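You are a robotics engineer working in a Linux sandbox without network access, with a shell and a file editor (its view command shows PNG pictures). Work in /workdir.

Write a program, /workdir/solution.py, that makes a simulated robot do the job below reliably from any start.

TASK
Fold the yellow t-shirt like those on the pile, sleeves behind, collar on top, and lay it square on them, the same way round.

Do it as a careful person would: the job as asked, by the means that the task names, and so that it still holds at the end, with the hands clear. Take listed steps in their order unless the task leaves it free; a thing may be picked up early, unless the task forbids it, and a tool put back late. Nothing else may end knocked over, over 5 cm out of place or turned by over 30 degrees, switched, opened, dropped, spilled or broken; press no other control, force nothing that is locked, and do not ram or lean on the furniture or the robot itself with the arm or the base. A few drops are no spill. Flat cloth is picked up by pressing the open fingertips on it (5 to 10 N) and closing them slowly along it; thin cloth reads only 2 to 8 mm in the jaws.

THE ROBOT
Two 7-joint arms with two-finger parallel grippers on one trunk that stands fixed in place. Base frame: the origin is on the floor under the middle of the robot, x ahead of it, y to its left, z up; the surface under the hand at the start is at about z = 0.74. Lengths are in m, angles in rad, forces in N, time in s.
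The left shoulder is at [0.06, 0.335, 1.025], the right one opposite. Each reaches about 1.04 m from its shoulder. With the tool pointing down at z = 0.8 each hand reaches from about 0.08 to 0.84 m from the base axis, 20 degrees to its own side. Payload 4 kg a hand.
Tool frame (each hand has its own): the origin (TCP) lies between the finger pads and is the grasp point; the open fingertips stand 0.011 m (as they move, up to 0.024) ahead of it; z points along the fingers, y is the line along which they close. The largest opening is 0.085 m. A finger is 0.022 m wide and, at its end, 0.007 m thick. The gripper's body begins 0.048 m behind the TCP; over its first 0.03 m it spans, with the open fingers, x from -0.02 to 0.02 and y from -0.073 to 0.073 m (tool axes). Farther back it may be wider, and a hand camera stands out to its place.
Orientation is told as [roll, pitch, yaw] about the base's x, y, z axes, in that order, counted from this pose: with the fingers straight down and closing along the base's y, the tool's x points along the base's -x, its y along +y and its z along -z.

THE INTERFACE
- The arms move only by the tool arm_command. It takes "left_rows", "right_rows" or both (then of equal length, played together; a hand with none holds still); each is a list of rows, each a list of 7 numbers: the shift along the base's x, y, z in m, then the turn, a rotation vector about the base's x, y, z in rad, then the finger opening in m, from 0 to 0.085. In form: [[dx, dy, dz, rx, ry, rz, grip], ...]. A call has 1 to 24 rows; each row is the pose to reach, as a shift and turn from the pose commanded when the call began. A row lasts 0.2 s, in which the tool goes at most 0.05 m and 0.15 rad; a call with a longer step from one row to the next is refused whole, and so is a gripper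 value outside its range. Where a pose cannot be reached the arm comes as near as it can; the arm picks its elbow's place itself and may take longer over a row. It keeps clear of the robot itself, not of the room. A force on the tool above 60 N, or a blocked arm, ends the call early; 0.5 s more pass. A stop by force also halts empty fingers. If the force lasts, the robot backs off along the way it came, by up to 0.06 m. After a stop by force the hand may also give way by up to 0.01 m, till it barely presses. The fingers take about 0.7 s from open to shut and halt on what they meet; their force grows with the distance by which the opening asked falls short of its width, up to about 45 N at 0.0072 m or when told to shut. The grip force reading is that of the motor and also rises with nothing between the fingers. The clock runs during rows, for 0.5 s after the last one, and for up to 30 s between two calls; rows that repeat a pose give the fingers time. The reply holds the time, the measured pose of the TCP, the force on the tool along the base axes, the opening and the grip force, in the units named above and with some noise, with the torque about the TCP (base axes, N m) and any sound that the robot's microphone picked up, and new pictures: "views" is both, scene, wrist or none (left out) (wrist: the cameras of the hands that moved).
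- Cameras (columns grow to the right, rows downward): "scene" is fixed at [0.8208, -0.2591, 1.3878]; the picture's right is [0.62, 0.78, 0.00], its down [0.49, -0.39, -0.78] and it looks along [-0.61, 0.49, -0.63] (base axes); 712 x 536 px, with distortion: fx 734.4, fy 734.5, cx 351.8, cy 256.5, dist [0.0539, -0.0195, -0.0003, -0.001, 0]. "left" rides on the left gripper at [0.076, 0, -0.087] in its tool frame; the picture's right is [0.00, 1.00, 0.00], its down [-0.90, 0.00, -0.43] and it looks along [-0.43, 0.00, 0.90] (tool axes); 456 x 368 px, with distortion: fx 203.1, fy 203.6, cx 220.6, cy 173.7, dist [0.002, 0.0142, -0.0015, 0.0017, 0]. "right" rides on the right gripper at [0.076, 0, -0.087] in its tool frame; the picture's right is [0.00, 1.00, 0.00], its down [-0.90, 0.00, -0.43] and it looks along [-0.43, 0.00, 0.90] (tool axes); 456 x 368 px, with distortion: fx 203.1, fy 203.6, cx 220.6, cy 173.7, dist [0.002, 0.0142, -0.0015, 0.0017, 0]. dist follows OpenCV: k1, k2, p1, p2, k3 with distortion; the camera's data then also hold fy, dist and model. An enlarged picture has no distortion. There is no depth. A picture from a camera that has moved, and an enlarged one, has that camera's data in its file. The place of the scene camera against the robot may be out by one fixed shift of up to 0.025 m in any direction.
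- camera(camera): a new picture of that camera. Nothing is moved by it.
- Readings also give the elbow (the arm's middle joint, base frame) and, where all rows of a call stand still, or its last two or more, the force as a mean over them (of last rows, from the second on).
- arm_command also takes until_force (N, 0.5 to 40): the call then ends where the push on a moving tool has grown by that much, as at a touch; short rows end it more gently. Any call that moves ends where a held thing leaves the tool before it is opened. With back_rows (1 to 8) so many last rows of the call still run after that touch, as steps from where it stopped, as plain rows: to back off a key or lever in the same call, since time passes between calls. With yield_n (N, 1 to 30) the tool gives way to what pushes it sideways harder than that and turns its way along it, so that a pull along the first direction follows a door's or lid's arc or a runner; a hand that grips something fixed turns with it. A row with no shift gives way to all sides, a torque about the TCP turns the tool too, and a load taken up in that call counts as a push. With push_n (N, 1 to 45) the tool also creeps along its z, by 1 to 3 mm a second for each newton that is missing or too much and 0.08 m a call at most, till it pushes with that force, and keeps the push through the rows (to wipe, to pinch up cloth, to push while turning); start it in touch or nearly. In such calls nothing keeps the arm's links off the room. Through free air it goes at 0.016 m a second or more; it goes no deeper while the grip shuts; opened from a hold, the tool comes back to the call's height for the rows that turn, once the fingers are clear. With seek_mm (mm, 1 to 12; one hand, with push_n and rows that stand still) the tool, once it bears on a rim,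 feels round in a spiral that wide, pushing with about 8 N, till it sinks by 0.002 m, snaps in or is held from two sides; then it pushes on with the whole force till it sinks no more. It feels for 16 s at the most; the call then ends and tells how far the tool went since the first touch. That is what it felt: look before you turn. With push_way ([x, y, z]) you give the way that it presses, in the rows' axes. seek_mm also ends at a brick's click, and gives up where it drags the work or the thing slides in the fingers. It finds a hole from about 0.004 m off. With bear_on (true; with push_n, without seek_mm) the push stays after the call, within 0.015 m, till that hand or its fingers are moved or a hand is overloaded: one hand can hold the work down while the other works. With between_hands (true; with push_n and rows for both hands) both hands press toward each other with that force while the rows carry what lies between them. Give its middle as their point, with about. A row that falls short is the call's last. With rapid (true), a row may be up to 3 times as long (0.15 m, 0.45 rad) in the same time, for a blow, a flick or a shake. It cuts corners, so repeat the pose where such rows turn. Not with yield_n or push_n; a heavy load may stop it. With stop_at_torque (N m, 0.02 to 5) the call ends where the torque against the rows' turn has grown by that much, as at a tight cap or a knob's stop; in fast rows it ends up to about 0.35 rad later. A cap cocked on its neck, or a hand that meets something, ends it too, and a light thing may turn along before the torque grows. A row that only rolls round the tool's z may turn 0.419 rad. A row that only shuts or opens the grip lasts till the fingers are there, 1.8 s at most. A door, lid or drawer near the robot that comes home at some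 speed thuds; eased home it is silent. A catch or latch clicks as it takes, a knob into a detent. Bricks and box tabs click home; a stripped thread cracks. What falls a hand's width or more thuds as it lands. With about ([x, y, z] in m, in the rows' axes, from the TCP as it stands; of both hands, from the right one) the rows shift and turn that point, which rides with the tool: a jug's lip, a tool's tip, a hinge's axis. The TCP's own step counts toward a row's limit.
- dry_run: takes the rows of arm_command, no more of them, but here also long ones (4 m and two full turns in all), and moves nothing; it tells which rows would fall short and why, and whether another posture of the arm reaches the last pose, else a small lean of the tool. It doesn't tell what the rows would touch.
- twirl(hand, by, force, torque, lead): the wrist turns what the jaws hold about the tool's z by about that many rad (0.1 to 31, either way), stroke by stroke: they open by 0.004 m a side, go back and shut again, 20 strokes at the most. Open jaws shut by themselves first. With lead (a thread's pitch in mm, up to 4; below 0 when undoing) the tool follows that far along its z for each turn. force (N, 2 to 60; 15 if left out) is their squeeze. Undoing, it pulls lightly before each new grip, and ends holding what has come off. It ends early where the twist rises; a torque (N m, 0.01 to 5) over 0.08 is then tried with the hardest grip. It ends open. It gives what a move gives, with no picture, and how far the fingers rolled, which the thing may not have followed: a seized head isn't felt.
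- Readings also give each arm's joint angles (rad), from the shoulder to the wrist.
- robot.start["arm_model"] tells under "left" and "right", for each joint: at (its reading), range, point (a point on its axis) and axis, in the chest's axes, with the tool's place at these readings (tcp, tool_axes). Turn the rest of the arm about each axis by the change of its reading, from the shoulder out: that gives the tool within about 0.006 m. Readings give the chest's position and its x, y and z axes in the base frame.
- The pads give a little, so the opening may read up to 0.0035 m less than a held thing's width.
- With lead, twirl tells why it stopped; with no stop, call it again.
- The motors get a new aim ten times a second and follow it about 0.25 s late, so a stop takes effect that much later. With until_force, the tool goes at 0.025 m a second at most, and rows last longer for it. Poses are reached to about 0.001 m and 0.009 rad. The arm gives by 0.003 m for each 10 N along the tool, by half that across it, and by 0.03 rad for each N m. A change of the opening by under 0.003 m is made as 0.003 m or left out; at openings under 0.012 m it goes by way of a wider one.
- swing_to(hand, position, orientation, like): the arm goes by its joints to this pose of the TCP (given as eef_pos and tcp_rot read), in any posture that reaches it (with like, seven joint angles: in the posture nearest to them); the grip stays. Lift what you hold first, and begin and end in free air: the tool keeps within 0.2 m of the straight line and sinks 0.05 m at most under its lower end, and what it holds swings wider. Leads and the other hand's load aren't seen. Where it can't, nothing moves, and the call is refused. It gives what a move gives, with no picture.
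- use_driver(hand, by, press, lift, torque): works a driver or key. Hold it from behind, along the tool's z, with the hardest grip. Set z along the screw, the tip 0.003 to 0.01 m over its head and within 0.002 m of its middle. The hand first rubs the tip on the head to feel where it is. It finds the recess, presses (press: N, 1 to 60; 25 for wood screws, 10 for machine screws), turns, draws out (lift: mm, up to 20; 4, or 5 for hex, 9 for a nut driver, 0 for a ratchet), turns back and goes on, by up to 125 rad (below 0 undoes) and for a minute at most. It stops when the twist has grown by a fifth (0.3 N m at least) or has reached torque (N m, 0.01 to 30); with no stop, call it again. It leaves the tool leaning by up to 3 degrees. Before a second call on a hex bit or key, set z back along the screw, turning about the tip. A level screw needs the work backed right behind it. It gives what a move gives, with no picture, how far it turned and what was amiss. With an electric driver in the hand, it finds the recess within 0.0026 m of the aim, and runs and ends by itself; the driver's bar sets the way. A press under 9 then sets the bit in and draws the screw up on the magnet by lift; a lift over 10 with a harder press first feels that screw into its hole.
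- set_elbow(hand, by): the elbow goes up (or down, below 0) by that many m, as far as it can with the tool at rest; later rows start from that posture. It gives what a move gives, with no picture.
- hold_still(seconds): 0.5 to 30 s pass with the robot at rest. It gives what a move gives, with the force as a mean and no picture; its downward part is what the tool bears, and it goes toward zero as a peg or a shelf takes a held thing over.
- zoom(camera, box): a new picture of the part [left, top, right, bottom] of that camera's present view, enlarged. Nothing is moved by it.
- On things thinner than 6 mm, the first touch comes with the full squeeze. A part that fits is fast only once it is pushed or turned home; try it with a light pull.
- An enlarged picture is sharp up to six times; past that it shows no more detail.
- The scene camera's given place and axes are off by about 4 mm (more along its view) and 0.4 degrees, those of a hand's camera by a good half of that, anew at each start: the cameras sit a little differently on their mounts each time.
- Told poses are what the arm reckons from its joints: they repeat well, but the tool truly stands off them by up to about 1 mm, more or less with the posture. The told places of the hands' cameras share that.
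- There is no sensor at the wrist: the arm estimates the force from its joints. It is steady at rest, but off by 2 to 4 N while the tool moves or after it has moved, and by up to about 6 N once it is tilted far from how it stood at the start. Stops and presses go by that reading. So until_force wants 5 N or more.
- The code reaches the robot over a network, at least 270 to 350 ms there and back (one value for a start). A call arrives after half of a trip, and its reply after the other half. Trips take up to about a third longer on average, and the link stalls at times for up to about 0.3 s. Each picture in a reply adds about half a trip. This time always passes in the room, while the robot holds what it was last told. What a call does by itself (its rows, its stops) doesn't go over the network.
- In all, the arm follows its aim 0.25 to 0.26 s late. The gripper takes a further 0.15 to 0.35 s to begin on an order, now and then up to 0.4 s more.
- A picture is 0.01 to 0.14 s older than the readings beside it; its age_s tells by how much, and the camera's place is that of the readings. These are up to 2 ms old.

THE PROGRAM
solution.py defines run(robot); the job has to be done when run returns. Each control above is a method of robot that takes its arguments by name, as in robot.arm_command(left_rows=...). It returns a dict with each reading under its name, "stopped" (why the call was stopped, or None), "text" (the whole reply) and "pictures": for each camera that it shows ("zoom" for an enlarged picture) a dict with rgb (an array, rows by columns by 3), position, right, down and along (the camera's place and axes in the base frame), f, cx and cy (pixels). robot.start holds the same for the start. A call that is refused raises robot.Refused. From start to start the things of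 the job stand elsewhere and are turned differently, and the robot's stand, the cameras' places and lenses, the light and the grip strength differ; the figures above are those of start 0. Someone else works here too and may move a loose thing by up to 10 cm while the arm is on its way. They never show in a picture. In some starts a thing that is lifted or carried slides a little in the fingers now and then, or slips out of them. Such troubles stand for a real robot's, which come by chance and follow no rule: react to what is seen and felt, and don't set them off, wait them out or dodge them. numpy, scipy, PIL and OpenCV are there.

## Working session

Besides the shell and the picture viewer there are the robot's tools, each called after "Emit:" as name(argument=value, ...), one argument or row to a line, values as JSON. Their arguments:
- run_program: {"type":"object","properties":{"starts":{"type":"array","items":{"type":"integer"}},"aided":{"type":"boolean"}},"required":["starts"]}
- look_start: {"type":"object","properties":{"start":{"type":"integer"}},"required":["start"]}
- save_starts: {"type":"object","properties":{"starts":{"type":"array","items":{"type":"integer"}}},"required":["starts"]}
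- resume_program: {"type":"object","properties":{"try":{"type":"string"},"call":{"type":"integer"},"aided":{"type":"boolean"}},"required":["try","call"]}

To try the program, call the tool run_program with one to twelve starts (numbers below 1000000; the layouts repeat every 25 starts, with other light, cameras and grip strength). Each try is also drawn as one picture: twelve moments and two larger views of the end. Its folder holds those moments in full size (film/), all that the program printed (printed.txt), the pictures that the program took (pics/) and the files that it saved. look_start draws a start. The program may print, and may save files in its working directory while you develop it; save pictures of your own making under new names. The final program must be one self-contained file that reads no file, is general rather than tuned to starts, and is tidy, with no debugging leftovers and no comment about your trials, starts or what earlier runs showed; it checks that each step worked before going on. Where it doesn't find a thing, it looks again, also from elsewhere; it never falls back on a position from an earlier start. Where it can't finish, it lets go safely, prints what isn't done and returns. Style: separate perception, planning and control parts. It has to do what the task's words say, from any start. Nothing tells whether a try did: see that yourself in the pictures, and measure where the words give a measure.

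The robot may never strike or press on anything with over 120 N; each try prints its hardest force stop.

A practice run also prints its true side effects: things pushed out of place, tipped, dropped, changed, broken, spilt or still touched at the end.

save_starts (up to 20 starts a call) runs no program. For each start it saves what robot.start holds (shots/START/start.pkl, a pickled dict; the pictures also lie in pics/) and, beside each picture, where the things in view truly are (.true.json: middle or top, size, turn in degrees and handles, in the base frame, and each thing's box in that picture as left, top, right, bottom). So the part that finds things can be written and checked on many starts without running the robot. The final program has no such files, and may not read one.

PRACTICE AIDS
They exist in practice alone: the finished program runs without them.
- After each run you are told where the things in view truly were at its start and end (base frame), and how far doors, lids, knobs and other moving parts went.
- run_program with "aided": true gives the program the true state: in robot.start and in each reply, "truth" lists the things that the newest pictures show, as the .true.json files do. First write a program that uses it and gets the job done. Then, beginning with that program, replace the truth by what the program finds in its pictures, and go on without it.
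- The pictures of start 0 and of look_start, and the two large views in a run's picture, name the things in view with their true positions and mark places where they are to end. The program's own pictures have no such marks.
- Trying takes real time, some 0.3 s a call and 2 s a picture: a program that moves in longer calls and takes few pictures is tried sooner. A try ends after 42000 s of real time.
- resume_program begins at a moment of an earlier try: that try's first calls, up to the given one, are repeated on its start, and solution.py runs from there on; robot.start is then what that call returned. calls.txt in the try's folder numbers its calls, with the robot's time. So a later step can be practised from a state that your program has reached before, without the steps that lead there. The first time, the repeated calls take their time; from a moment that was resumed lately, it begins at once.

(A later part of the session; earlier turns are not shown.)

```bash
cd /workdir && wc -l src/*.py && cat src/a_base.py src/b_see.py
```

```text
   69 src/a_base.py
  253 src/b_see.py
  366 src/c_plan.py
  205 src/d_arms.py
  475 src/e_job.py
 1368 total
"""Fold a crumpled t-shirt and lay it on the pile of folded ones."""
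from collections import namedtuple
from contextlib import suppress
from itertools import product

import cv2
import numpy as np
from scipy.spatial.transform import Rotation

HANDS = ('left', 'right')
SIDE = {'left': 1, 'right': -1}
OTHER = {'left': 'right', 'right': 'left'}
SHOULDER = {hand: np.array([0.06, 0.335 * SIDE[hand], 1.025]) for hand in HANDS}
TABLE_Z, TABLE_DEPTH = 0.74, 0.70
SHIRT_LENGTH, HEM_WIDTH, COLLAR_WIDTH = 0.485, 0.345, 0.11
LAST_ATTEMPT, TIME_LIMIT = 620, 1050
def note(*a): pass


# ======================================================================== geometry

def unit(v):
    v = np.asarray(v, float)
    return v / max(np.linalg.norm(v), 1e-9)


def distance(a, b):
    return float(np.linalg.norm(np.asarray(a, float) - b))


def at(xy, z):
    return np.array([xy[0], xy[1], z], float)


def across(v):
    """The vector a quarter turn to the left of v."""
    return np.array([-v[1], v[0]])


def corners(frame, length, width):
    return np.array([frame.point(a * length / 2, b * width / 2) for a, b in ((1, 1), (-1, 1), (-1, -1), (1, -1))])


def heading(v):
    return float(np.degrees(np.arctan2(v[1], v[0])))


def direction(degrees):
    return np.array([np.cos(np.radians(degrees)), np.sin(np.radians(degrees))])


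def wrap(degrees):
    return (degrees + 180) % 360 - 180


class Frame:
    """A frame on the table: u runs along the axis, v to its left."""

    def __init__(self, origin, axis):
        self.origin, self.axis = np.asarray(origin, float), unit(axis)
        self.left = across(self.axis)
        self.heading = heading(self.axis)

    def point(self, u, v):
        return self.origin + u * self.axis + v * self.left

    def local(self, points):
        return (np.asarray(points) - self.origin) @ np.array([self.axis, self.left]).T


# ======================================================================== perception

CLEAR_COLLAR = 1.1
CELL = 0.002
CORNER = np.array([1.20, 0.90])
SHAPE = (550, 1050)
GRID = CORNER - np.moveaxis(np.indices(SHAPE), 0, -1) * CELL

Table = namedtuple('Table', 'front left')
Box = namedtuple('Box', 'frame length width fill')
Edge = namedtuple('Edge', 'left right inward flaw')
Shirt = namedtuple('Shirt', 'frame length width outline')
Collar = namedtuple('Collar', 'clarity point')


def project(picture, points):
    """Pixel columns and rows of base-frame points, and whether the gripper may hide them."""
    d = np.asarray(points, float) - picture['position']
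    depth = np.maximum(d @ picture['along'], 1e-3)
    x, y = d @ picture['right'] / depth, d @ picture['down'] / depth
    hidden = y > 0.10 + 0.5 * np.maximum(abs(x) - 0.6, 0)
    if 'dist' in picture:
        k1, k2, p1, p2, k3 = picture['dist']
        r2 = np.minimum(x * x + y * y, 3.0)
        g = 1 + r2 * (k1 + r2 * (k2 + r2 * k3))
        x, y = (x * g + 2 * p1 * x * y + p2 * (r2 + 2 * x * x),
                y * g + p1 * (r2 + 2 * y * y) + 2 * p2 * x * y)
    return picture['cx'] + picture['f'] * x, picture['cy'] + picture.get('fy', picture['f']) * y, hidden


def top_view(picture, z, grid=GRID):
    """A hand camera's picture laid onto the plane at height z, and where it surely shows that plane."""
    u, v, hidden = project(picture, np.dstack([grid, np.full(grid.shape[:2], z)]))
    rgb = cv2.remap(picture['rgb'], u.astype('f4'), v.astype('f4'), cv2.INTER_LINEAR).astype('f4')
    rows, columns = picture['rgb'].shape[:2]
    inside = (u > 1) & (u < columns - 2) & (v > 1) & (v < rows - 2)
    return rgb * inside[..., None], inside & ~hidden


def is_yellow(rgb):
    return np.minimum(rgb[..., 0], rgb[..., 1]) - rgb[..., 2] > np.minimum(0.25 * (rgb.max(-1) + 25), 42)


def is_blue(rgb):
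    return rgb[..., 2] > 1.25 * rgb[..., 0] + 10


def cloth_mask(pictures, z):
    """The cells at height z that are yellow in every picture that shows them."""
    yes, no = np.zeros(SHAPE, bool), np.zeros(SHAPE, bool)
    for picture in pictures:
        rgb, seen = top_view(picture, z)
        yellow = is_yellow(rgb)
        yes |= yellow
        no |= seen & ~yellow
    return cv2.morphologyEx((yes & ~no).astype('u1'), cv2.MORPH_OPEN, np.ones((3, 3)))


def area(outline):
    return cv2.contourArea(outline.astype('f4'))


def centre(outline):
    m = cv2.moments(outline.astype('f4'))
    return np.array([m['m10'], m['m01']]) / m['m00']


def outlines(mask, least=0.012):
    """The outlines of the larger patches, as points on the table in anticlockwise order."""
    found = [CORNER - c[:, 0, ::-1] * CELL for c in cv2.findContours(mask, cv2.RETR_EXTERNAL, cv2.CHAIN_APPROX_NONE)[0]]
    found = [c for c in found if area(c) > least]
    return [c if cv2.contourArea(c.astype('f4'), True) > 0 else c[::-1] for c in found]


def cut_off(outline, pictures, z):
    """The points of an outline that lie at the rim of what some pictures show."""
    points = np.column_stack([outline, np.full(len(outline), z)])
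    shown = np.zeros(len(outline), bool)
    for picture in pictures:
        pixels = np.array(project(picture, points)[:2]).T
        shown |= ((pixels > 4) & (pixels < np.array(picture['rgb'].shape[1::-1]) - 5)).all(1)
    return outline[~shown]


def find_table(pictures):
    """The front and left edges of the bluish top that surrounds the cloth."""
    top = np.zeros(SHAPE, 'u1')
    for picture in pictures:
        rgb, seen = top_view(picture, TABLE_Z)
        rgb = cv2.blur(rgb, (5, 5)) + 1
        cloth = is_yellow(rgb)
        gap = cv2.distanceTransform((~cloth).astype('u1'), cv2.DIST_L2, 3) * CELL
        around = seen & (gap > 0.02) & (gap < 0.05)
        if not around.any():
            continue
        blueness = np.log(rgb[..., 2] ** 2 / (rgb[..., 0] * rgb[..., 1]))
        top |= cloth | (blueness > np.median(blueness[around]) - 0.3) & (rgb[..., 2] > 0.55 * np.median(rgb[around][:, 2]))
    found = outlines(cv2.morphologyEx(top, cv2.MORPH_OPEN, np.ones((15, 15))), 0.3)
    if not found:
        return None
    x, y = max(found, key=area).T
    return Table(float(np.percentile(x, 10)), float(np.percentile(y, 95)))


def fit_box(outline, axis):
    """The rectangle that most of an outline follows, with its u axis the one nearest to axis."""
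    best = None
    for angle in heading(axis) + np.arange(-45, 45, 1.0):
        local = Frame((0, 0), direction(angle)).local(outline)
        low, high = np.percentile(local, [9, 91], axis=0)
        gaps = np.minimum(abs(local - low), abs(local - high)).min(1)
        cost = np.minimum(gaps, 0.012).mean()
        if best is None or cost < best[0]:
            best = cost, angle, low, high
    _, angle, low, high = best
    frame = Frame(Frame((0, 0), direction(angle)).point(*(low + high) / 2), direction(angle))
    length, width = high - low
    return Box(frame, length, width, area(outline) / np.prod(np.ptp(frame.local(outline), axis=0)))


def long_axis(outline):
    m = cv2.moments(outline.astype('f4'))
    return direction(np.degrees(np.arctan2(2 * m['mu11'], m['mu20'] - m['mu02'])) / 2)


def tip(outline, way, inset):
    """A point just inside the outline where it reaches farthest in a direction."""
    reach = outline @ way
    near = outline[reach > reach.max() - 0.005]
    side = np.median(near @ across(way))
    return way * (reach.max() - inset) + across(way) * side


def find_hem(outline, expected):
    """The edge most like a hem: straight, as wide, with square corners, and rather toward an expected heading."""
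    best = None
    count = len(outline)
    for angle in range(-180, 180, 4):
        out = direction(angle)
        first, last = (int(np.argmax(outline @ (out + side * 0.6 * across(out)))) for side in (-1, 1))
        right, left = outline[first], outline[last]
        width = distance(left, right)
        if not 0.22 < width < 0.41:
            continue
        frame = Frame((left + right) / 2, -across(left - right))
        local = frame.local(outline)
        along = local[np.arange(first, first + (last - first) % count + 1) % count]
        sides = [local[(start + step * np.arange(15, 45)) % count] for start, step in ((first, -1), (last, 1))]
        flaw = (2 * abs(along[:, 0]).mean() + np.mean([abs(abs(side[:, 1]) - width / 2).mean() for side in sides])
                + 0.25 * max(abs(width - HEM_WIDTH) - 0.02, 0) + 0.006 * (abs(wrap(angle - expected)) > 48))
        if flaw < (best.flaw if best else 0.05):
            best = Edge(left, right, -frame.axis, flaw)
    return best


def measure_shirt(outline, axis):
    """A shirt that lies out lengthwise; its frame runs from between the collar's tips to the middle of the hem."""
    frame = Frame(centre(outline), axis)
    for _ in range(2):
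        u, v = frame.local(outline).T
        first = np.argmin(u)
        second = np.argmin(u + (abs(abs(v - v[first]) - COLLAR_WIDTH) > 0.03))
        neck = (outline[first] + outline[second]) / 2
        end = np.median(u[u > u.max() - 0.03])
        sides = v[abs(u - end + 0.05) < 0.03]
        hem = frame.point(end, (sides.max() + sides.min()) / 2)
        frame = Frame(neck, hem - neck)
    return Shirt(frame, distance(hem, neck), np.ptp(sides), outline)


def recentred(shirt, half):
    """With its left side folded, a shirt's middle line meets the hem half the folded width from that side."""
    if not 2 * half + 0.035 < shirt.width < HEM_WIDTH - 0.035:
        return shirt
    hem = shirt.frame.point(shirt.length, shirt.width / 2 - half)
    return shirt._replace(frame=Frame(shirt.frame.origin, hem - shirt.frame.origin))


def flanks(shirt, side):
    """How far one side stands off the middle line, at even steps from the shoulder to the hem."""
    u, v = shirt.frame.local(shirt.outline).T
    return np.array([(side * v)[abs(u - at_u) < 0.02].max(initial=0) for at_u in np.linspace(0.07, shirt.length - 0.03, 10)])


def lies_flat(shirt):
    """Whether a shirt shows its full length and width, with both sleeves out."""
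    sides = np.array([flanks(shirt, side) for side in (1, -1)])
    return (abs(shirt.length - SHIRT_LENGTH) < 0.03 and abs(sides[:, 5:] - HEM_WIDTH / 2).max() < 0.022
            and sides[:, :4].max(1).min() > HEM_WIDTH / 2 + 0.018 and area(shirt.outline) > 0.9 * SHIRT_LENGTH * HEM_WIDTH)


def overhang(outline, box):
    """How far an outline sticks out of a box."""
    return float((abs(box.frame.local(outline)) - (box.length / 2, box.width / 2)).max())


def far_edge(box):
    return Frame(box.frame.point(box.length / 2, 0), box.frame.axis)


def fault_of(outline, box, collar, model):
    """What keeps a folded shirt from being like a model; None if nothing does."""
    note('packet', *box[1:], overhang(outline, box), collar.clarity, box.frame.local(collar.point))
    if not all(-0.025 < excess < 0.038 for excess in (box.length - model.length, box.width - model.width)):
        return 'it is not of the size of the pile'
    if box.fill < 0.85 or overhang(outline, box) > 0.02:
        return 'it is not square'
    if collar.clarity < CLEAR_COLLAR or abs(box.frame.local(collar.point)[1]) > 0.033:
        return 'its collar does not show in the middle'
    return None


def has_moved(picture, outline, point):
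    """Whether a close picture shows table inside an outline, or cloth well outside it, around a point."""
    grid = np.asarray(point) + (np.moveaxis(np.indices((35, 35)), 0, -1) - 17) * 0.004
    rgb, seen = top_view(picture, TABLE_Z + 0.01, grid)
    contour = outline.astype('f4')
    depth = np.reshape([cv2.pointPolygonTest(contour, xy, True) for xy in grid.reshape(-1, 2).tolist()], seen.shape)
    wrong = seen & ((depth > 0.012) & is_blue(rgb) | (depth < -0.025) & is_yellow(rgb))
    note('moved', int(wrong.sum()), int(seen.sum()))
    return wrong.sum() > 12


def find_collar(picture, z, edge):
    """How clearly the deep neckline of a shirt's front shows at an edge whose frame points outward, and its lowest point."""
    grid = edge.origin + (np.moveaxis(np.indices((150, 260)), 0, -1) - 130) * 0.001 @ np.array([edge.axis, edge.left])
    rgb, _ = top_view(picture, z, grid)
    cloth = cv2.erode(is_yellow(rgb).astype('u1'), np.ones((11, 11))) > 0
    best = Collar(0.0, edge.origin)
    if cloth.mean() < 0.3:
        return best
    shade = np.log(rgb[..., 0] + rgb[..., 1] + 1)
    seams = cv2.GaussianBlur(shade, (0, 0), 4.0) - cv2.GaussianBlur(shade, (0, 0), 1.2)
    seams = np.clip(seams / (np.percentile(abs(seams[cloth]), 60) + 1e-6), -3, 3) * cloth
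    s = np.linspace(-1, 1, 60)
    for half, power, skew in product((40, 45, 50, 55, 60), (1.8, 2.2, 2.6), (-8, -4, 0, 4, 8)):
        curve = np.rint([25 + 40 * abs(s) ** power, 75 + half * s + skew * s * s]).astype(int).T
        pieces = np.array([seams[row:row + 60, column:column + 111] for row, column in curve]).reshape(6, 10, 60, 111).mean(1)
        clarity = np.sort(pieces, axis=0)[:4].mean(0)
        row, column = np.unravel_index(np.argmax(clarity), clarity.shape)
        if clarity[row, column] > best.clarity:
            best = Collar(float(clarity[row, column]), grid[25 + row, 75 + column])
    return best


def zoom_box(picture, points):
    """The part of a picture, in its own proportions, that shows some points."""
    pixels = np.array(project(picture, points)[:2]).T
    size = np.array(picture['rgb'].shape[1::-1])
    half = size * np.clip((np.ptp(pixels, axis=0) / size).max(), 0.2, 1.0) / 2
    middle = np.clip((pixels.min(0) + pixels.max(0)) / 2, half, size - half)
    return [int(x) for x in (*middle - half, *middle + half)]
```

```bash
cd /workdir && cat src/c_plan.py src/d_arms.py
```

```text
# ======================================================================== planning
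# A pose is [x, y, z, turn, lean x, lean y, opening], with angles in degrees. The fingers point down,
# leaning by so much toward x and y. The camera is on the side of the heading turn, and the fingers
# close across that heading.

UPPER_ARM, FOREARM, HAND = 0.421, 0.314, 0.31
FINGERTIP = 0.02
REACH = 0.975
SHOULDER_BITE, CORNER_BITE = 0.04, 0.058
SLEEVE_WAYS = {hand: direction(112 * side) for hand, side in SIDE.items()}

Site = namedtuple('Site', 'y near hem')
Plan = namedtuple('Plan', 'grips path release')


def swing_rotation(lean):
    return Rotation.from_rotvec(at(-across(lean), 0), degrees=True)


def tool_axes(pose):
    return (swing_rotation(pose[4:6]) * Rotation.from_euler('z', pose[3], degrees=True)).as_matrix() @ np.diag([1.0, -1.0, -1.0])


def pointing(lean):
    angle = np.radians(np.linalg.norm(lean))
    return at(unit(lean) * np.sin(angle), -np.cos(angle))


def fingertips(pose):
    return pose[:3] + FINGERTIP * pointing(pose[4:6])


def tilt_of(pose):
    """How far the fingers lean toward the camera's side."""
    return float(pose[4:6] @ direction(pose[3]))


def bearing(hand, point):
    return heading(np.asarray(point[:2]) - SHOULDER[hand][:2])


def unwrapped(hand, point, turn, most=180):
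    towards = bearing(hand, point)
    return towards + np.clip(wrap(turn - towards), -most, most)


def plain_posture(hand, point):
    """Joint angles with the elbow up and the wrist unwound, toward a point."""
    return [-SIDE[hand] * float(np.radians(bearing(hand, point))), 0.4, 0.0, 1.5, 0.0, 1.0, 0.0]


def strain(hand, tips, lean):
    """Above 0 where the arm would be too stretched, too folded or its wrist too bent."""
    z = pointing(lean)
    wrist = tips - (HAND + FINGERTIP) * z - SHOULDER[hand]
    d = np.linalg.norm(wrist)
    if not 0.27 < d < 0.70:
        return max(d - 0.70, 0.27 - d) * 10
    a = (UPPER_ARM ** 2 - FOREARM ** 2 + d * d) / (2 * d)
    elbow = wrist / d * a + unit([0, 0, 1] - wrist * wrist[2] / d ** 2) * np.sqrt(UPPER_ARM ** 2 - a * a)
    return max(np.degrees(np.arccos(np.clip(unit(wrist - elbow) @ z, -1, 1))) / 108 - 1, 0)


def reaching(hand, tips, turn, wished, opening):
    """The pose that has the fingertips at a point; the hand leans on from the lean wished as far as its reach needs."""
    out = direction(bearing(hand, tips))
    leans = (wished + extra * out for extra in sorted(range(-40, 91, 2), key=abs))
    lean = min((lean for lean in leans if np.linalg.norm(lean) < 90), key=lambda lean: strain(hand, tips, lean))
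    return np.array([*tips - FINGERTIP * pointing(lean), unwrapped(hand, tips, turn, 135), *lean, opening])


def holding(hand, xy, z, turn, tilt=0, opening=0.0):
    return reaching(hand, at(xy, z), turn, tilt * direction(turn), opening)


def moved(hand, pose, shift, opening=None):
    return reaching(hand, fingertips(pose) + shift, pose[3], pose[4:6], pose[6] if opening is None else opening)


def level_angles(hand, points, turn, tilt, stiffness=1):
    """The turn and tilt nearest to those wished in which both fingertips reach some points at one height."""
    turn, towards = unwrapped(hand, points[0], turn, 130), bearing(hand, points[0])

    def cost(angles):
        lean = angles[1] * direction(angles[0])
        return 1000 * sum(strain(hand, tips, lean) for tips in points) + stiffness * abs(angles[0] - turn) + abs(angles[1] - tilt)
    return min(((t, k) for t in np.linspace(turn, towards, 13) for k in tilt + np.arange(-60, 61, 3) if -21 <= k <= 58), key=cost)


def pinching(hand, xy, z, turn, tilt=0, opening=0.04):
    """The pose in which the open fingertips press on cloth that lies on a surface at height z."""
    turn, tilt = level_angles(hand, [at(xy, z)], turn, tilt)
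    ahead = 0.024 - 0.93 * (0.0572 - np.sqrt(0.0572 ** 2 - (max(opening, 0.01) / 2 - 0.005) ** 2))
    sin, cos = np.sin(np.radians(tilt)), np.cos(np.radians(tilt))
    back = ahead * sin - 0.011 * cos * np.clip(tilt / 15, -1, 1)
    return np.array([*np.asarray(xy) - direction(turn) * back, z + 0.001 + ahead * cos + 0.011 * abs(sin),
                     turn, *tilt * direction(turn), opening])


def viewing(hand, xy, z=1.22, tilt=12, turn=0):
    return holding(hand, xy, z, turn, tilt, 0.085)


def shifted(pose, shift, opening=None):
    return np.array([*pose[:3] + shift, *pose[3:6], pose[6] if opening is None else opening])


def raised(hand, pose, rise):
    return moved(hand, pose, [0, 0, rise])


def abreast(middle, half, z, tilt=0):
    """Poses for both hands, side by side about a point."""
    points = {hand: np.add(middle, [0, SIDE[hand] * half]) for hand in HANDS}
    return {hand: holding(hand, xy, z, 0.6 * bearing(hand, xy), tilt) for hand, xy in points.items()}


def work_site(table, pile):
    """Where the shirt is folded: its middle line between the pile and the table's end, and its near and far limits."""
    y = np.clip(0, max(pile.origin[1] + 0.39, table.left - 0.5), table.left - 0.28)
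    return Site(y, max(table.front, 0.235) + 0.07, np.clip(0.83, table.front + 0.505, table.front + TABLE_DEPTH - 0.06))


def end_grip(hand, outline, way):
    """The pinch on the end of a heap that reaches farthest in a direction."""
    return pinching(hand, tip(outline, way, 0.005), TABLE_Z, heading(way), -12, 0.045)


def end_ways(outline, slant):
    """The directions in which the hands look for two opposite ends of a heap, at a slant to its length."""
    way = direction(heading(long_axis(outline)) + slant)
    return {hand: way * (side if way[1] > 0 else -side) for hand, side in SIDE.items()}


def outer_grip(outline):
    """The hand and the pinch for the point in reach that sticks out of a heap most."""
    middle = centre(outline)
    options = [(hand, point) for point in outline[::10] for hand in HANDS]
    hand, point = max(options, key=lambda o: distance(o[1], middle) - 0.05 * abs(bearing(*o)) / 90
                      - 3 * max(distance(at(o[1], TABLE_Z), SHOULDER[o[0]]) - 0.85, 0))
    return hand, pinching(hand, point + 0.005 * unit(middle - point), TABLE_Z, heading(point - middle), -12, 0.045)


def hem_grips(hem):
    """The pinches just inside the two corners of a hem."""
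    line = unit(hem.left - hem.right)
    spots = [hem.left + 0.015 * (hem.inward - line), hem.right + 0.015 * (hem.inward + line)]
    facing = np.sign(line[1])
    return {hand: pinching(hand, xy, TABLE_Z, heading(-facing * hem.inward)) for hand, xy in zip(HANDS, spots[::int(facing) or 1])}


def side_grips(shirt, same, bite):
    """The hand of one side takes the hem's corner there, and the other hand the end of the sleeve; gives points and pinches."""
    frame, side, other = shirt.frame, SIDE[same], OTHER[same]
    u, v = frame.local(shirt.outline).T
    corner = shirt.outline[np.argmax(u + side * v)] - 0.014 * frame.axis - 0.008 * side * frame.left
    sleeve = tip(shirt.outline[u < 0.24], side * frame.left, 0.010)
    return {same: (corner, pinching(same, corner, TABLE_Z, bearing(same, corner), 0, bite)),
            other: (sleeve, pinching(other, sleeve, TABLE_Z, bearing(other, sleeve), 39, bite))}


def plan_side_fold(shirt, same, half):
    """Fold what stands out on one side over a line half the folded width from the middle."""
    frame, side = shirt.frame, SIDE[same]
    grips, spots = {}, {}
    for hand, (xy, grip) in side_grips(shirt, same, 0.022).items():
        u, v = frame.local(xy)
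        line = half + (0.004 if hand == same else 0.0155 - 0.0025 * side)
        if side * v > line + 0.02:
            gathered = grip[6] / 4 * abs(direction(grip[3]) @ frame.axis)
            grips[hand], spots[hand] = grip, frame.point(u, side * (2 * line + gathered) - v)
    path = []
    for share, rise in ((0.08, 0.45), (0.28, 0.9), (0.5, 1.0), (0.72, 0.85), (0.92, 0.3), (1.0, 0.0)):
        path.append({'step': 0.04})
        for hand, grip in grips.items():
            start, end = fingertips(grip), at(spots[hand], TABLE_Z + 0.022)
            tips = start + share * (end - start)
            arc = max(distance(start, end) / 4, 0.02 if hand == same else 0.065)
            path[-1][hand] = holding(hand, tips[:2], tips[2] + rise * arc, grip[3], tilt_of(grip))
    return Plan(grips, path, spots)


def plan_turning_over(shirt, site):
    """Lift a flat shirt by its left side and lay it down toward the right, like a page."""
    grips = {hand: grip for hand, (_, grip) in side_grips(shirt, 'left', 0.045).items()}

    def both(y, z):
        return {hand: holding(hand, [fingertips(grip)[0], site.y + y], z, grip[3], tilt_of(grip)) for hand, grip in grips.items()}
    return Plan(grips, [both(0.16, 0.85), both(0.12, 1.17), both(0.17, 1.15), both(-0.17, 0.80), both(-0.2, 0.765)], None)


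def plan_half_fold(strip):
    """Take the shoulders, with the fingers closing along the strip, and carry them over to the hem."""
    frame = strip.frame
    u, v = frame.local(strip.outline).T
    shoulders = {}
    for hand, side in SIDE.items():
        off = side * min(0.088, flanks(strip, side)[0] - 0.013)
        shoulders[hand] = u[abs(v - off) < 0.004].min() + SHOULDER_BITE / 2 - 0.007, off
    grips = {hand: pinching(hand, frame.point(*shoulders[hand]), TABLE_Z, frame.heading + 90 * SIDE[hand], 0, SHOULDER_BITE) for hand in HANDS}
    start = np.mean([shoulder[0] for shoulder in shoulders.values()])
    end = strip.length - start - 0.012
    stations = ((start + 0.02, 0.045), (start + 0.09, 0.12), (start + 0.17, 0.165), (end - 0.143, 0.155), (end - 0.048, 0.065), (end, 0.023))
    path = [{hand: holding(hand, frame.point(along, shoulders[hand][1] - 0.003 * SIDE[hand]), TABLE_Z + rise, grip[3], tilt_of(grip))
             for hand, grip in grips.items()} for along, rise in stations]
    path[-1] = {hand: raised(hand, pose, 0.022 * np.sin(np.radians(abs(pose[4:6] @ frame.axis)))) for hand, pose in path[-1].items()}
    return Plan(grips, path, None)


def corner_grip(hand, outline, frame, turn, tilt):
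    """The pinch that gathers all layers at a far corner of the folded shirt, with one finger on the very edge; gives point and pinch."""
    side, bite = SIDE[hand], CORNER_BITE
    u, v = frame.local(outline).T
    far = u[abs(side * v - 0.08) < 0.008].max(initial=0)
    flank = (side * v)[abs(u - far + 0.035) < 0.012].max(initial=0)
    spot = frame.point(far - bite / 2, side * (min(flank, 0.11) - 0.026))
    turn, tilt = level_angles(hand, [at(spot, TABLE_Z)], frame.heading + turn, tilt)
    closing = Frame(spot, side * across(direction(turn)))
    ahead, aside = closing.local(outline).T
    spot = closing.point(ahead[abs(aside) < 0.008].max(initial=0) - 0.003 - bite / 2, 0)
    return spot, pinching(hand, spot, TABLE_Z, turn, tilt, bite)


def plan_laying(outline, packet, pile, top):
    """Lift the folded shirt by its far corners, set its fold on the pile's near edge, lay the rest down and stroke the corners out."""
    source, target = packet.frame, pile.frame
    wishes = {'left': (np.clip(bearing('left', target.point(0.095, 0.08)) - target.heading, -70, -35), 48), 'right': (70, 45)}
    places, grips = {}, {}
    for hand in HANDS:
        spot, grips[hand] = corner_grip(hand, outline, source, *wishes[hand])
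        places[hand] = source.local(spot)
    start = np.mean([place[0] for place in places.values()])
    hang = start + packet.length / 2
    near = -pile.length / 2 - 0.012
    end = near + hang

    def point(frame, hand, along, rise=0.0):
        """Where a hand holds the shirt; what it has gripped farther out than the other, it holds higher as the shirt rises."""
        upright, ahead = min(rise / hang, 1), places[hand][0] - start
        aside = places[hand][1] - 0.006 * SIDE[hand] - 0.0025 + 0.00025 * frame.heading
        return frame.point(along + (1 - upright) * ahead, aside), rise + upright * (ahead - 0.0035 * SIDE[hand])
    strokes = {hand: [point(target, hand, end)[0] + length * direction(target.heading + 45 * SIDE[hand]) for length in (0, 0.048)] for hand in HANDS}
    before = {hand: (grip[3], tilt_of(grip)) for hand, grip in grips.items()}
    after = {hand: level_angles(hand, [at(xy, top + 0.01) for xy in strokes[hand]], turn - source.heading + target.heading, tilt, 3)
             for hand, (turn, tilt) in before.items()}

    def both(frame, z, angles, along, rise):
        points = {hand: point(frame, hand, along, rise) for hand in HANDS}
        return {hand: holding(hand, xy, z + height, *angles[hand]) for hand, (xy, height) in points.items()}

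    def stroking(k, opening, **more):
        return {**more, **{hand: pinching(hand, strokes[hand][k], top + 0.01, *after[hand], opening) for hand in HANDS}}
    lifting = [both(source, TABLE_Z, before, start - back, rise) for back, rise in ((0.015, 0.05), (0.08, 0.15), (0.17, top - TABLE_Z + hang + 0.05))]
    landing = [{'step': 0.035, **both(target, top, after, along, rise)}
               for along, rise in ((near + 0.003, hang + 0.04), (near, hang + 0.005), (end - hang / 2, hang * 0.58), (end - 0.02, 0.045))]
    release = [stroking(0, 0.02, rows=2), stroking(0, 0.038, rows=5), stroking(1, 0.038, step=0.015)]
    return Plan(grips, [*lifting, *landing, stroking(0, 0.0, rows=3)], release + [{hand: raised(hand, release[-1][hand], 0.11) for hand in HANDS}])


def collar_grips(outline, frame, z):
    """Shallow pinches that take only the top layer of a folded shirt, beside its collar."""
    u, v = frame.local(outline).T
    angles = {'left': (-60, 45), 'right': (frame.heading - 80, -12)}
    return {hand: pinching(hand, frame.point(u[abs(side * v - 0.062) < 0.008].max(initial=0) - 0.032, side * 0.062), z, *angles[hand], 0.032)
            for hand, side in SIDE.items()}


def plan_unfolding(outline, frame, z, site):
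    """Lift a folded shirt by its collar until it hangs over the site, and trail it down on its front toward the robot."""
    grips = collar_grips(outline, frame, z)
    half = distance(*(fingertips(grip) for grip in grips.values())) / 2

    def both(middle, z):
        return {hand: holding(hand, np.add(middle, [0, SIDE[hand] * half]), z, *angles) for hand, angles in (('left', (-60, 45)), ('right', (-80, -12)))}
    far = np.array([site.near + 0.40, site.y])
    peel = [{hand: moved(hand, grip, at(-back * frame.axis, rise), 0.0) for hand, grip in grips.items()} for back, rise in ((0.015, 0.05), (0.12, 0.2))]
    lift = peel + [both((frame.point(-0.08, 0) + far) / 2, 1.16), both(far, 1.29)]
    return Plan(grips, lift, [both(far, 1.2), both([site.near + 0.02, site.y], 0.78), both([site.near - 0.02, site.y], 0.765)])


def patting(hands, xy, z):
    """The hand and the pose that lay the fingers flattest over a point."""
    for tilt, turn, hand in product((75, 69, 63, 57, 51, 45, 36, 27), (0, -25, 25, -50, 50), hands):
        way = direction(bearing(hand, xy) + turn)
        tips = at(xy + 0.035 * way, z + 0.011)
        wrist = tips - (HAND + FINGERTIP) * pointing(tilt * way)
        if distance(wrist + [0, 0, 0.08], SHOULDER[hand]) > 0.32 and not any(strain(hand, tips + [0, 0, rise], tilt * way) for rise in (0, 0.08)):
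< truncated lines 289-294 >
...side of something at height z; or None."""
    ahead = abs(wrap(heading(normal) - bearing('right', contact + shift / 2))) < 90
    turn = unwrapped('right', contact, heading(normal if ahead else -normal))
    tilts = sorted(range(6, 49, 3), key=lambda tilt: abs(tilt - wished)) if ahead else range(-6, 37, 3)
    start, end = contact - 0.045 * normal, contact + shift - 0.011 * normal
    ways = []
    for xy, rise, step in ((start, 0.05, 0.047), (start, 0.006, 0.025), (contact - 0.02 * normal, 0.006, 0.047),
                           (end, 0.006, 0.02), (end - 0.03 * normal, 0.01, 0.047)):
        tilt = next((tilt for tilt in tilts if not strain('right', at(xy, z + 0.015), tilt * direction(turn))), None)
        if tilt is None:
            return None
        lean = tilt * direction(turn)
        tips = at(xy, z + rise + 0.011 * abs(np.sin(np.radians(tilt))))
        ways.append({'right': np.array([*tips - 0.011 * pointing(lean), turn, *lean, 0.085]), 'step': step})
    return ways


def squaring_push(outline, pile, top):
    """Waypoints that push in the side of a laid shirt which hangs well over the pile's edge; or None."""
    u, v = pile.frame.local(outline).T
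    side = np.sign(v[np.argmax(abs(v))])
    excess = side * v - pile.width / 2
    note('excess', v.max() - pile.width / 2, -v.min() - pile.width / 2)
    if not 0.016 < excess.max() < 0.06:
        return None
    contact = pile.frame.point(np.clip(u[excess > excess.max() - 0.008].mean(), -0.045, 0.045), side * abs(v).max())
    normal = -side * pile.frame.left
    return push_poses(contact, normal, (excess.max() - 0.005) * normal, top - 0.012, 6)


def next_push(pile, target):
    """The waypoints of the next push that brings the pile toward a target, and the pile after it; or None."""
    frame = pile.frame
    error = target - frame.origin
    sides = [(sign * normal, size / 2 + 0.005) for normal, size in ((frame.axis, pile.length), (frame.left, pile.width)) for sign in (1, -1)]
    for normal, half in sorted(sides, key=lambda side: -side[0] @ error):
        way = direction(heading(normal) + np.clip(wrap(heading(error) - heading(normal)), -20, 20))
        shift = way * min(error @ way, error @ normal / (way @ normal))
        ways = error @ normal > 0.01 and push_poses(frame.origin - way * half / (way @ normal), normal, shift)
        if ways:
            return ways, pile._replace(frame=Frame(frame.origin + shift, frame.axis))
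    return None


def can_push(pile, target, table, keep_off):
    """Whether two pushes slide the pile there, on the table and clear of some points."""
    for _ in range(2):
        push = distance(pile.frame.origin, target) > 0.015 and next_push(pile, target)
        if push:
            pile = push[1]
            if (corners(pile.frame, pile.length, pile.width)[:, 0].min() < table.front - 0.01
                    or abs(pile.frame.local(keep_off)).max(1).min() < 0.15):
                return False
    return distance(pile.frame.origin, target) <= 0.015


def in_reach(frame, slack=0.0):
    """Whether the left hand reaches all along the left side of a pile, and passes in front of the right arm there."""
    stretch = max(distance(at(frame.point(u, 0.08), z), SHOULDER['left']) for u, z in ((0.095, 0.79), (-0.11, 1.0)))
    nearest = 0.25 + 0.0065 * frame.heading + 0.6 * max(-0.5 - frame.origin[1], 0)
    return stretch < REACH + slack and frame.origin[0] > nearest - slack and abs(frame.heading) < 55


def place_in_reach(pile, table, keep_off):
    """The nearest place in reach of both hands to which the pile can be pushed, and from which it can be pushed back."""
    frame = pile.frame
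    shifts = np.mgrid[-0.3:0.151:0.01, 0:0.451:0.01].reshape(2, -1).T.round(3)
    for shift in sorted(shifts, key=lambda s: np.hypot(1.2 * s[0], s[1]) + 0.4 * min(abs(s @ frame.axis), abs(s @ frame.left))):
        place = pile._replace(frame=Frame(frame.origin + shift, frame.axis))
        if (in_reach(place.frame) and can_push(pile, place.frame.origin, table, keep_off)
                and can_push(place, frame.origin, table, [[0, 0]])):
            return place.frame.origin
    return None


# ======================================================================== control

class Spoiled(Exception):
    """A step went wrong, and the shirt has to be spread out anew."""


class Stuck(Exception):
    """The job cannot be finished."""


class Arms:
    """Moves of the two arms, told as poses and waypoints."""

    TOLD = np.diag([-1.0, 1.0, -1.0])

    def __init__(self, robot):
        self.robot = robot
        self.state = robot.start
        self.opening = {hand: 0.085 for hand in HANDS}
        self.farthest = np.inf

    def axes(self, hand):
        return Rotation.from_euler('xyz', self.state[hand + '_tcp_rot']).as_matrix() @ self.TOLD

    def pose(self, hand):
        position, axes = self.state[hand + '_eef_pos'], self.axes(hand)
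        lean = unit(axes[:2, 2]) * np.degrees(np.arccos(np.clip(-axes[2, 2], -1, 1)))
        turn = heading(swing_rotation(lean).inv().apply(axes[:, 0]))
        return np.array([*position, unwrapped(hand, position, turn), *lean, self.opening[hand]])

    def is_at(self, hand, pose):
        return distance(self.pose(hand)[:3], pose[:3]) < 0.04

    def shut(self):
        return [hand for hand in HANDS if self.opening[hand] < 0.005]

    def holds(self, hand):
        return self.state[hand + '_opening'] > 0.0012

    def push_up(self, hand):
        return self.state[hand + '_wrist_force'][2]

    def photo(self, hand):
        return self.robot.camera(camera=hand)['pictures'][hand]

    def close_up(self, hand, picture, points):
        return self.robot.zoom(camera=hand, box=zoom_box(picture, points))['pictures']['zoom']

    def swing(self, hand, pose):
        """Go to a pose by the joints, into the plain posture; by rows if that is refused."""
        angles = Rotation.from_matrix(tool_axes(pose) @ self.TOLD).as_euler('xyz')
        try:
            self.state = self.robot.swing_to(hand=hand, position=pose[:3].tolist(), orientation=angles.tolist(), like=plain_posture(hand, pose))
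        except self.robot.Refused:
            note('refused')
            self.move({hand: pose})

    def unwind(self, hand):
        """Bring an empty hand's arm back into its plain posture if it has wound itself up."""
        here, other = self.pose(hand), self.pose(OTHER[hand])
        winding = abs(np.subtract(self.state[hand + '_joint angles'], plain_posture(hand, here)))
        if (winding[[0, 2, 4]] < (1.0, 1.7, 1.5)).all():
            return
        note('unwind', hand, winding)
        xy = [0.47, SIDE[hand] * max(min(SIDE[hand] * here[1], 0.45), SIDE[hand] * other[1] + 0.28)]
        self.move({hand: holding(hand, xy, 0.95, bearing(hand, xy), 30, here[6])})
        self.swing(hand, holding(hand, xy, 0.98, bearing(hand, xy), 15))

    def go(self, poses):
        """Take empty hands to poses in free air, by the joints where rows do not get them there; whether they arrived."""
        for hand in poses:
            self.unwind(hand)
        if self.move(poses):
            for hand, pose in poses.items():
                if not self.is_at(hand, pose):
                    note('late', hand)
                    self.swing(hand, pose)
        return all(self.is_at(hand, pose) for hand, pose in poses.items())

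    def track(self, ways):
        """Poses row by row through waypoints, which name hands and may set 'rows' or 'step'; kept off the wall."""
        now = {hand: self.pose(hand) for hand in HANDS if any(hand in way for way in ways)}
        track = []
        for way in ways:
            goal = {hand: way.get(hand, pose) for hand, pose in now.items()}
            goal = {hand: shifted(pose, [min(self.farthest - fingertips(pose)[0], 0), 0, 0]) for hand, pose in goal.items()}
            step, count = way.get('step', 0.047), way.get('rows', 1)
            for hand in now:
                turns = Rotation.from_matrix([tool_axes(pose) for pose in np.linspace(now[hand], goal[hand], 7)])
                count = max(count, distance(now[hand][:3], goal[hand][:3]) / step,
                            6 * (turns[1:] * turns[:-1].inv()).magnitude().max() / 0.14)
            count = int(np.ceil(count))
            track += [{hand: now[hand] + (goal[hand] - now[hand]) * k / count for hand in now} for k in range(1, count + 1)]
            now = goal
        return track

    def rows(self, hand, poses):
        origin, axes = self.pose(hand)[:3], self.axes(hand)
        return [[*(pose[:3] - origin).tolist(), *Rotation.from_matrix(tool_axes(pose) @ axes.T).as_rotvec().tolist(),
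                 float(np.clip(pose[6], 0, 0.085))] for pose in poses]

    def move(self, *ways, **options):
        """Follow waypoints, going on past rows that fall short; False if the arms were stopped."""
        misses = 0
        while ways and misses < 6:
            track = self.track(ways)
            part, hands = track[:24], list(track[0])
            rows = {hand + '_rows': self.rows(hand, [row[hand] for row in part]) for hand in hands}
            self.state = self.robot.arm_command(**rows, **options)
            gaps = [max(distance(self.pose(hand)[:3], row[hand][:3]) for hand in hands) for row in part]
            arrived = gaps[-1] < 0.015 and not self.state['stopped']
            last = len(part) - 1 if arrived else int(np.argmin(gaps))
            self.opening.update({hand: part[last][hand][6] for hand in hands})
            if self.state['stopped']:
                return False
            misses += not arrived
            ways = track[last + 1:] if arrived or len(track) == 1 else track[min(last + 1 + misses, len(track) - 1):]
        return True

    def carry(self, *ways, **options):
        """Follow waypoints with pinched cloth, and make sure that it is still held."""
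        if not self.move(*ways, **options):
            raise Spoiled(f"the arms were stopped: {self.state['stopped']}")
        if not all(self.holds(hand) for hand in self.shut()):
            raise Spoiled('the cloth slipped out of the fingers')

    def deliver(self, *ways):
        """Carry cloth to where it is to be released, and make sure that the hands got there."""
        if not self.move(*ways) or not all(self.is_at(hand, ways[-1][hand]) for hand in self.shut()):
            raise Spoiled('the hands did not get to their place')

    def touch(self, hand, pose, clearance, force):
        """Lower a hand toward a pose until it bears on something, and lift it again; gives how far above the pose that was."""
        above = {hand: shifted(pose, [0, 0, clearance])}
        self.move({hand: raised(hand, pose, clearance + 0.05)}, above)
        before = self.push_up(hand)
        self.move({hand: pose}, until_force=force)
        height = self.pose(hand)[2] - pose[2] + max(self.push_up(hand) - before, 0) / 10000
        note('touch', height, self.push_up(hand) - before)
        self.move(above, {hand: raised(hand, pose, clearance + 0.05)})
        return height

    def press(self, grips, least):
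        """Set the fingertips down at the grips and correct their height until each presses gently."""
        before = {hand: self.push_up(hand) for hand in grips}
        if not self.move({**{hand: shifted(pose, [0, 0, 0.02]) for hand, pose in grips.items()}, 'step': 0.035}, {**grips, 'rows': 2}):
            return False
        for _ in range(2):
            forces = {hand: self.push_up(hand) - before[hand] for hand in grips}
            note('press', {h: round(f, 1) for h, f in forces.items()})
            if all(least < force < 16 for force in forces.values()):
                break
            self.move({hand: shifted(self.pose(hand), [0, 0, np.clip((force - 9) / 2500, -0.004, 0.004) - force / 3300])
                       for hand, force in forces.items()})
        return True

    def pinch(self, grips, middle, least=2.5):
        """Press the fingertips on the cloth and shut them; an empty hand tries again nearer to the cloth's middle."""
        for _ in range(3):
            if not self.press(grips, least):
                break
            self.move({hand: shifted(self.pose(hand), 0, 0.0) for hand in grips})
            grips = {hand: shifted(pose, at(0.008 * unit(middle - pose[:2]), 0)) for hand, pose in grips.items() if not self.holds(hand)}
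            if not grips:
                return True
            note('empty', *grips)
            self.move({hand: shifted(self.pose(hand), [0, 0, 0.04]) for hand in grips},
                      {**{hand: shifted(pose, [0, 0, 0.04]) for hand, pose in grips.items()}, 'rows': 4})
        return False

    def let_go(self, hands, onward=(0, 0), rise=0.03):
        """Open the fingers, draw them on a little so that the cloth drops flat, and lift them."""
        poses = {hand: self.pose(hand) for hand in hands}
        drawn = {hand: moved(hand, pose, at(onward, rise), 0.035) for hand, pose in poses.items()}
        self.move({hand: shifted(pose, [0, 0, 0.001], 0.035) for hand, pose in poses.items()},
                  {**{hand: shifted(pose, [0, 0, 0.003], 0.035) for hand, pose in poses.items()}, 'rows': 4},
                  {**drawn, 'step': 0.025 if rise < 0.02 else 0.047},
                  {hand: raised(hand, pose, 0.11 - rise) for hand, pose in drawn.items()})

    def smooth_open(self, spots, z, opening):
        """Set pinched cloth down on a surface at height z and open the fingers along it, which spreads the pinch."""
        now = {hand: self.pose(hand) for hand in spots}

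        def low(z, opening, rows=1):
            return {**{hand: pinching(hand, xy, z, now[hand][3], tilt_of(now[hand]), opening) for hand, xy in spots.items()}, 'rows': rows}
        self.move(low(z, 0.0, 2))
        if not self.move(low(z, 0.02, 2), low(z, opening, 5), low(z, opening, 2), low(z + 0.05, opening),
                         {hand: raised(hand, low(z, opening)[hand], 0.12) for hand in spots}):
            self.let_go(spots)

    def shake(self, width=0.06):
        """Shake what hangs from the hands to and fro."""
        poses = {hand: self.pose(hand) for hand in self.shut()}
        self.carry(*({**{hand: shifted(pose, [dx, 0, 0]) for hand, pose in poses.items()}, 'step': 0.14}
                     for dx in width * np.array([1, -1, 1, -1, 1, -1, 0, 0, 0])), rapid=True)

    def pull_taut(self, middle, z, most):
        """Draw the hands apart until the cloth between them is taut; gives the half distance at which it barely is."""
        self.move(abreast(middle, most, z, 15), until_force=5)
        left, right = (fingertips(self.pose(hand)) for hand in HANDS)
        tension = np.subtract(self.state['left_wrist_force'], self.state['right_wrist_force']) @ unit(right - left) / 2
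        note('taut', distance(left, right) / 2, tension)
        return distance(left, right) / 2 - max(tension - 1.5, 0) / 600
```

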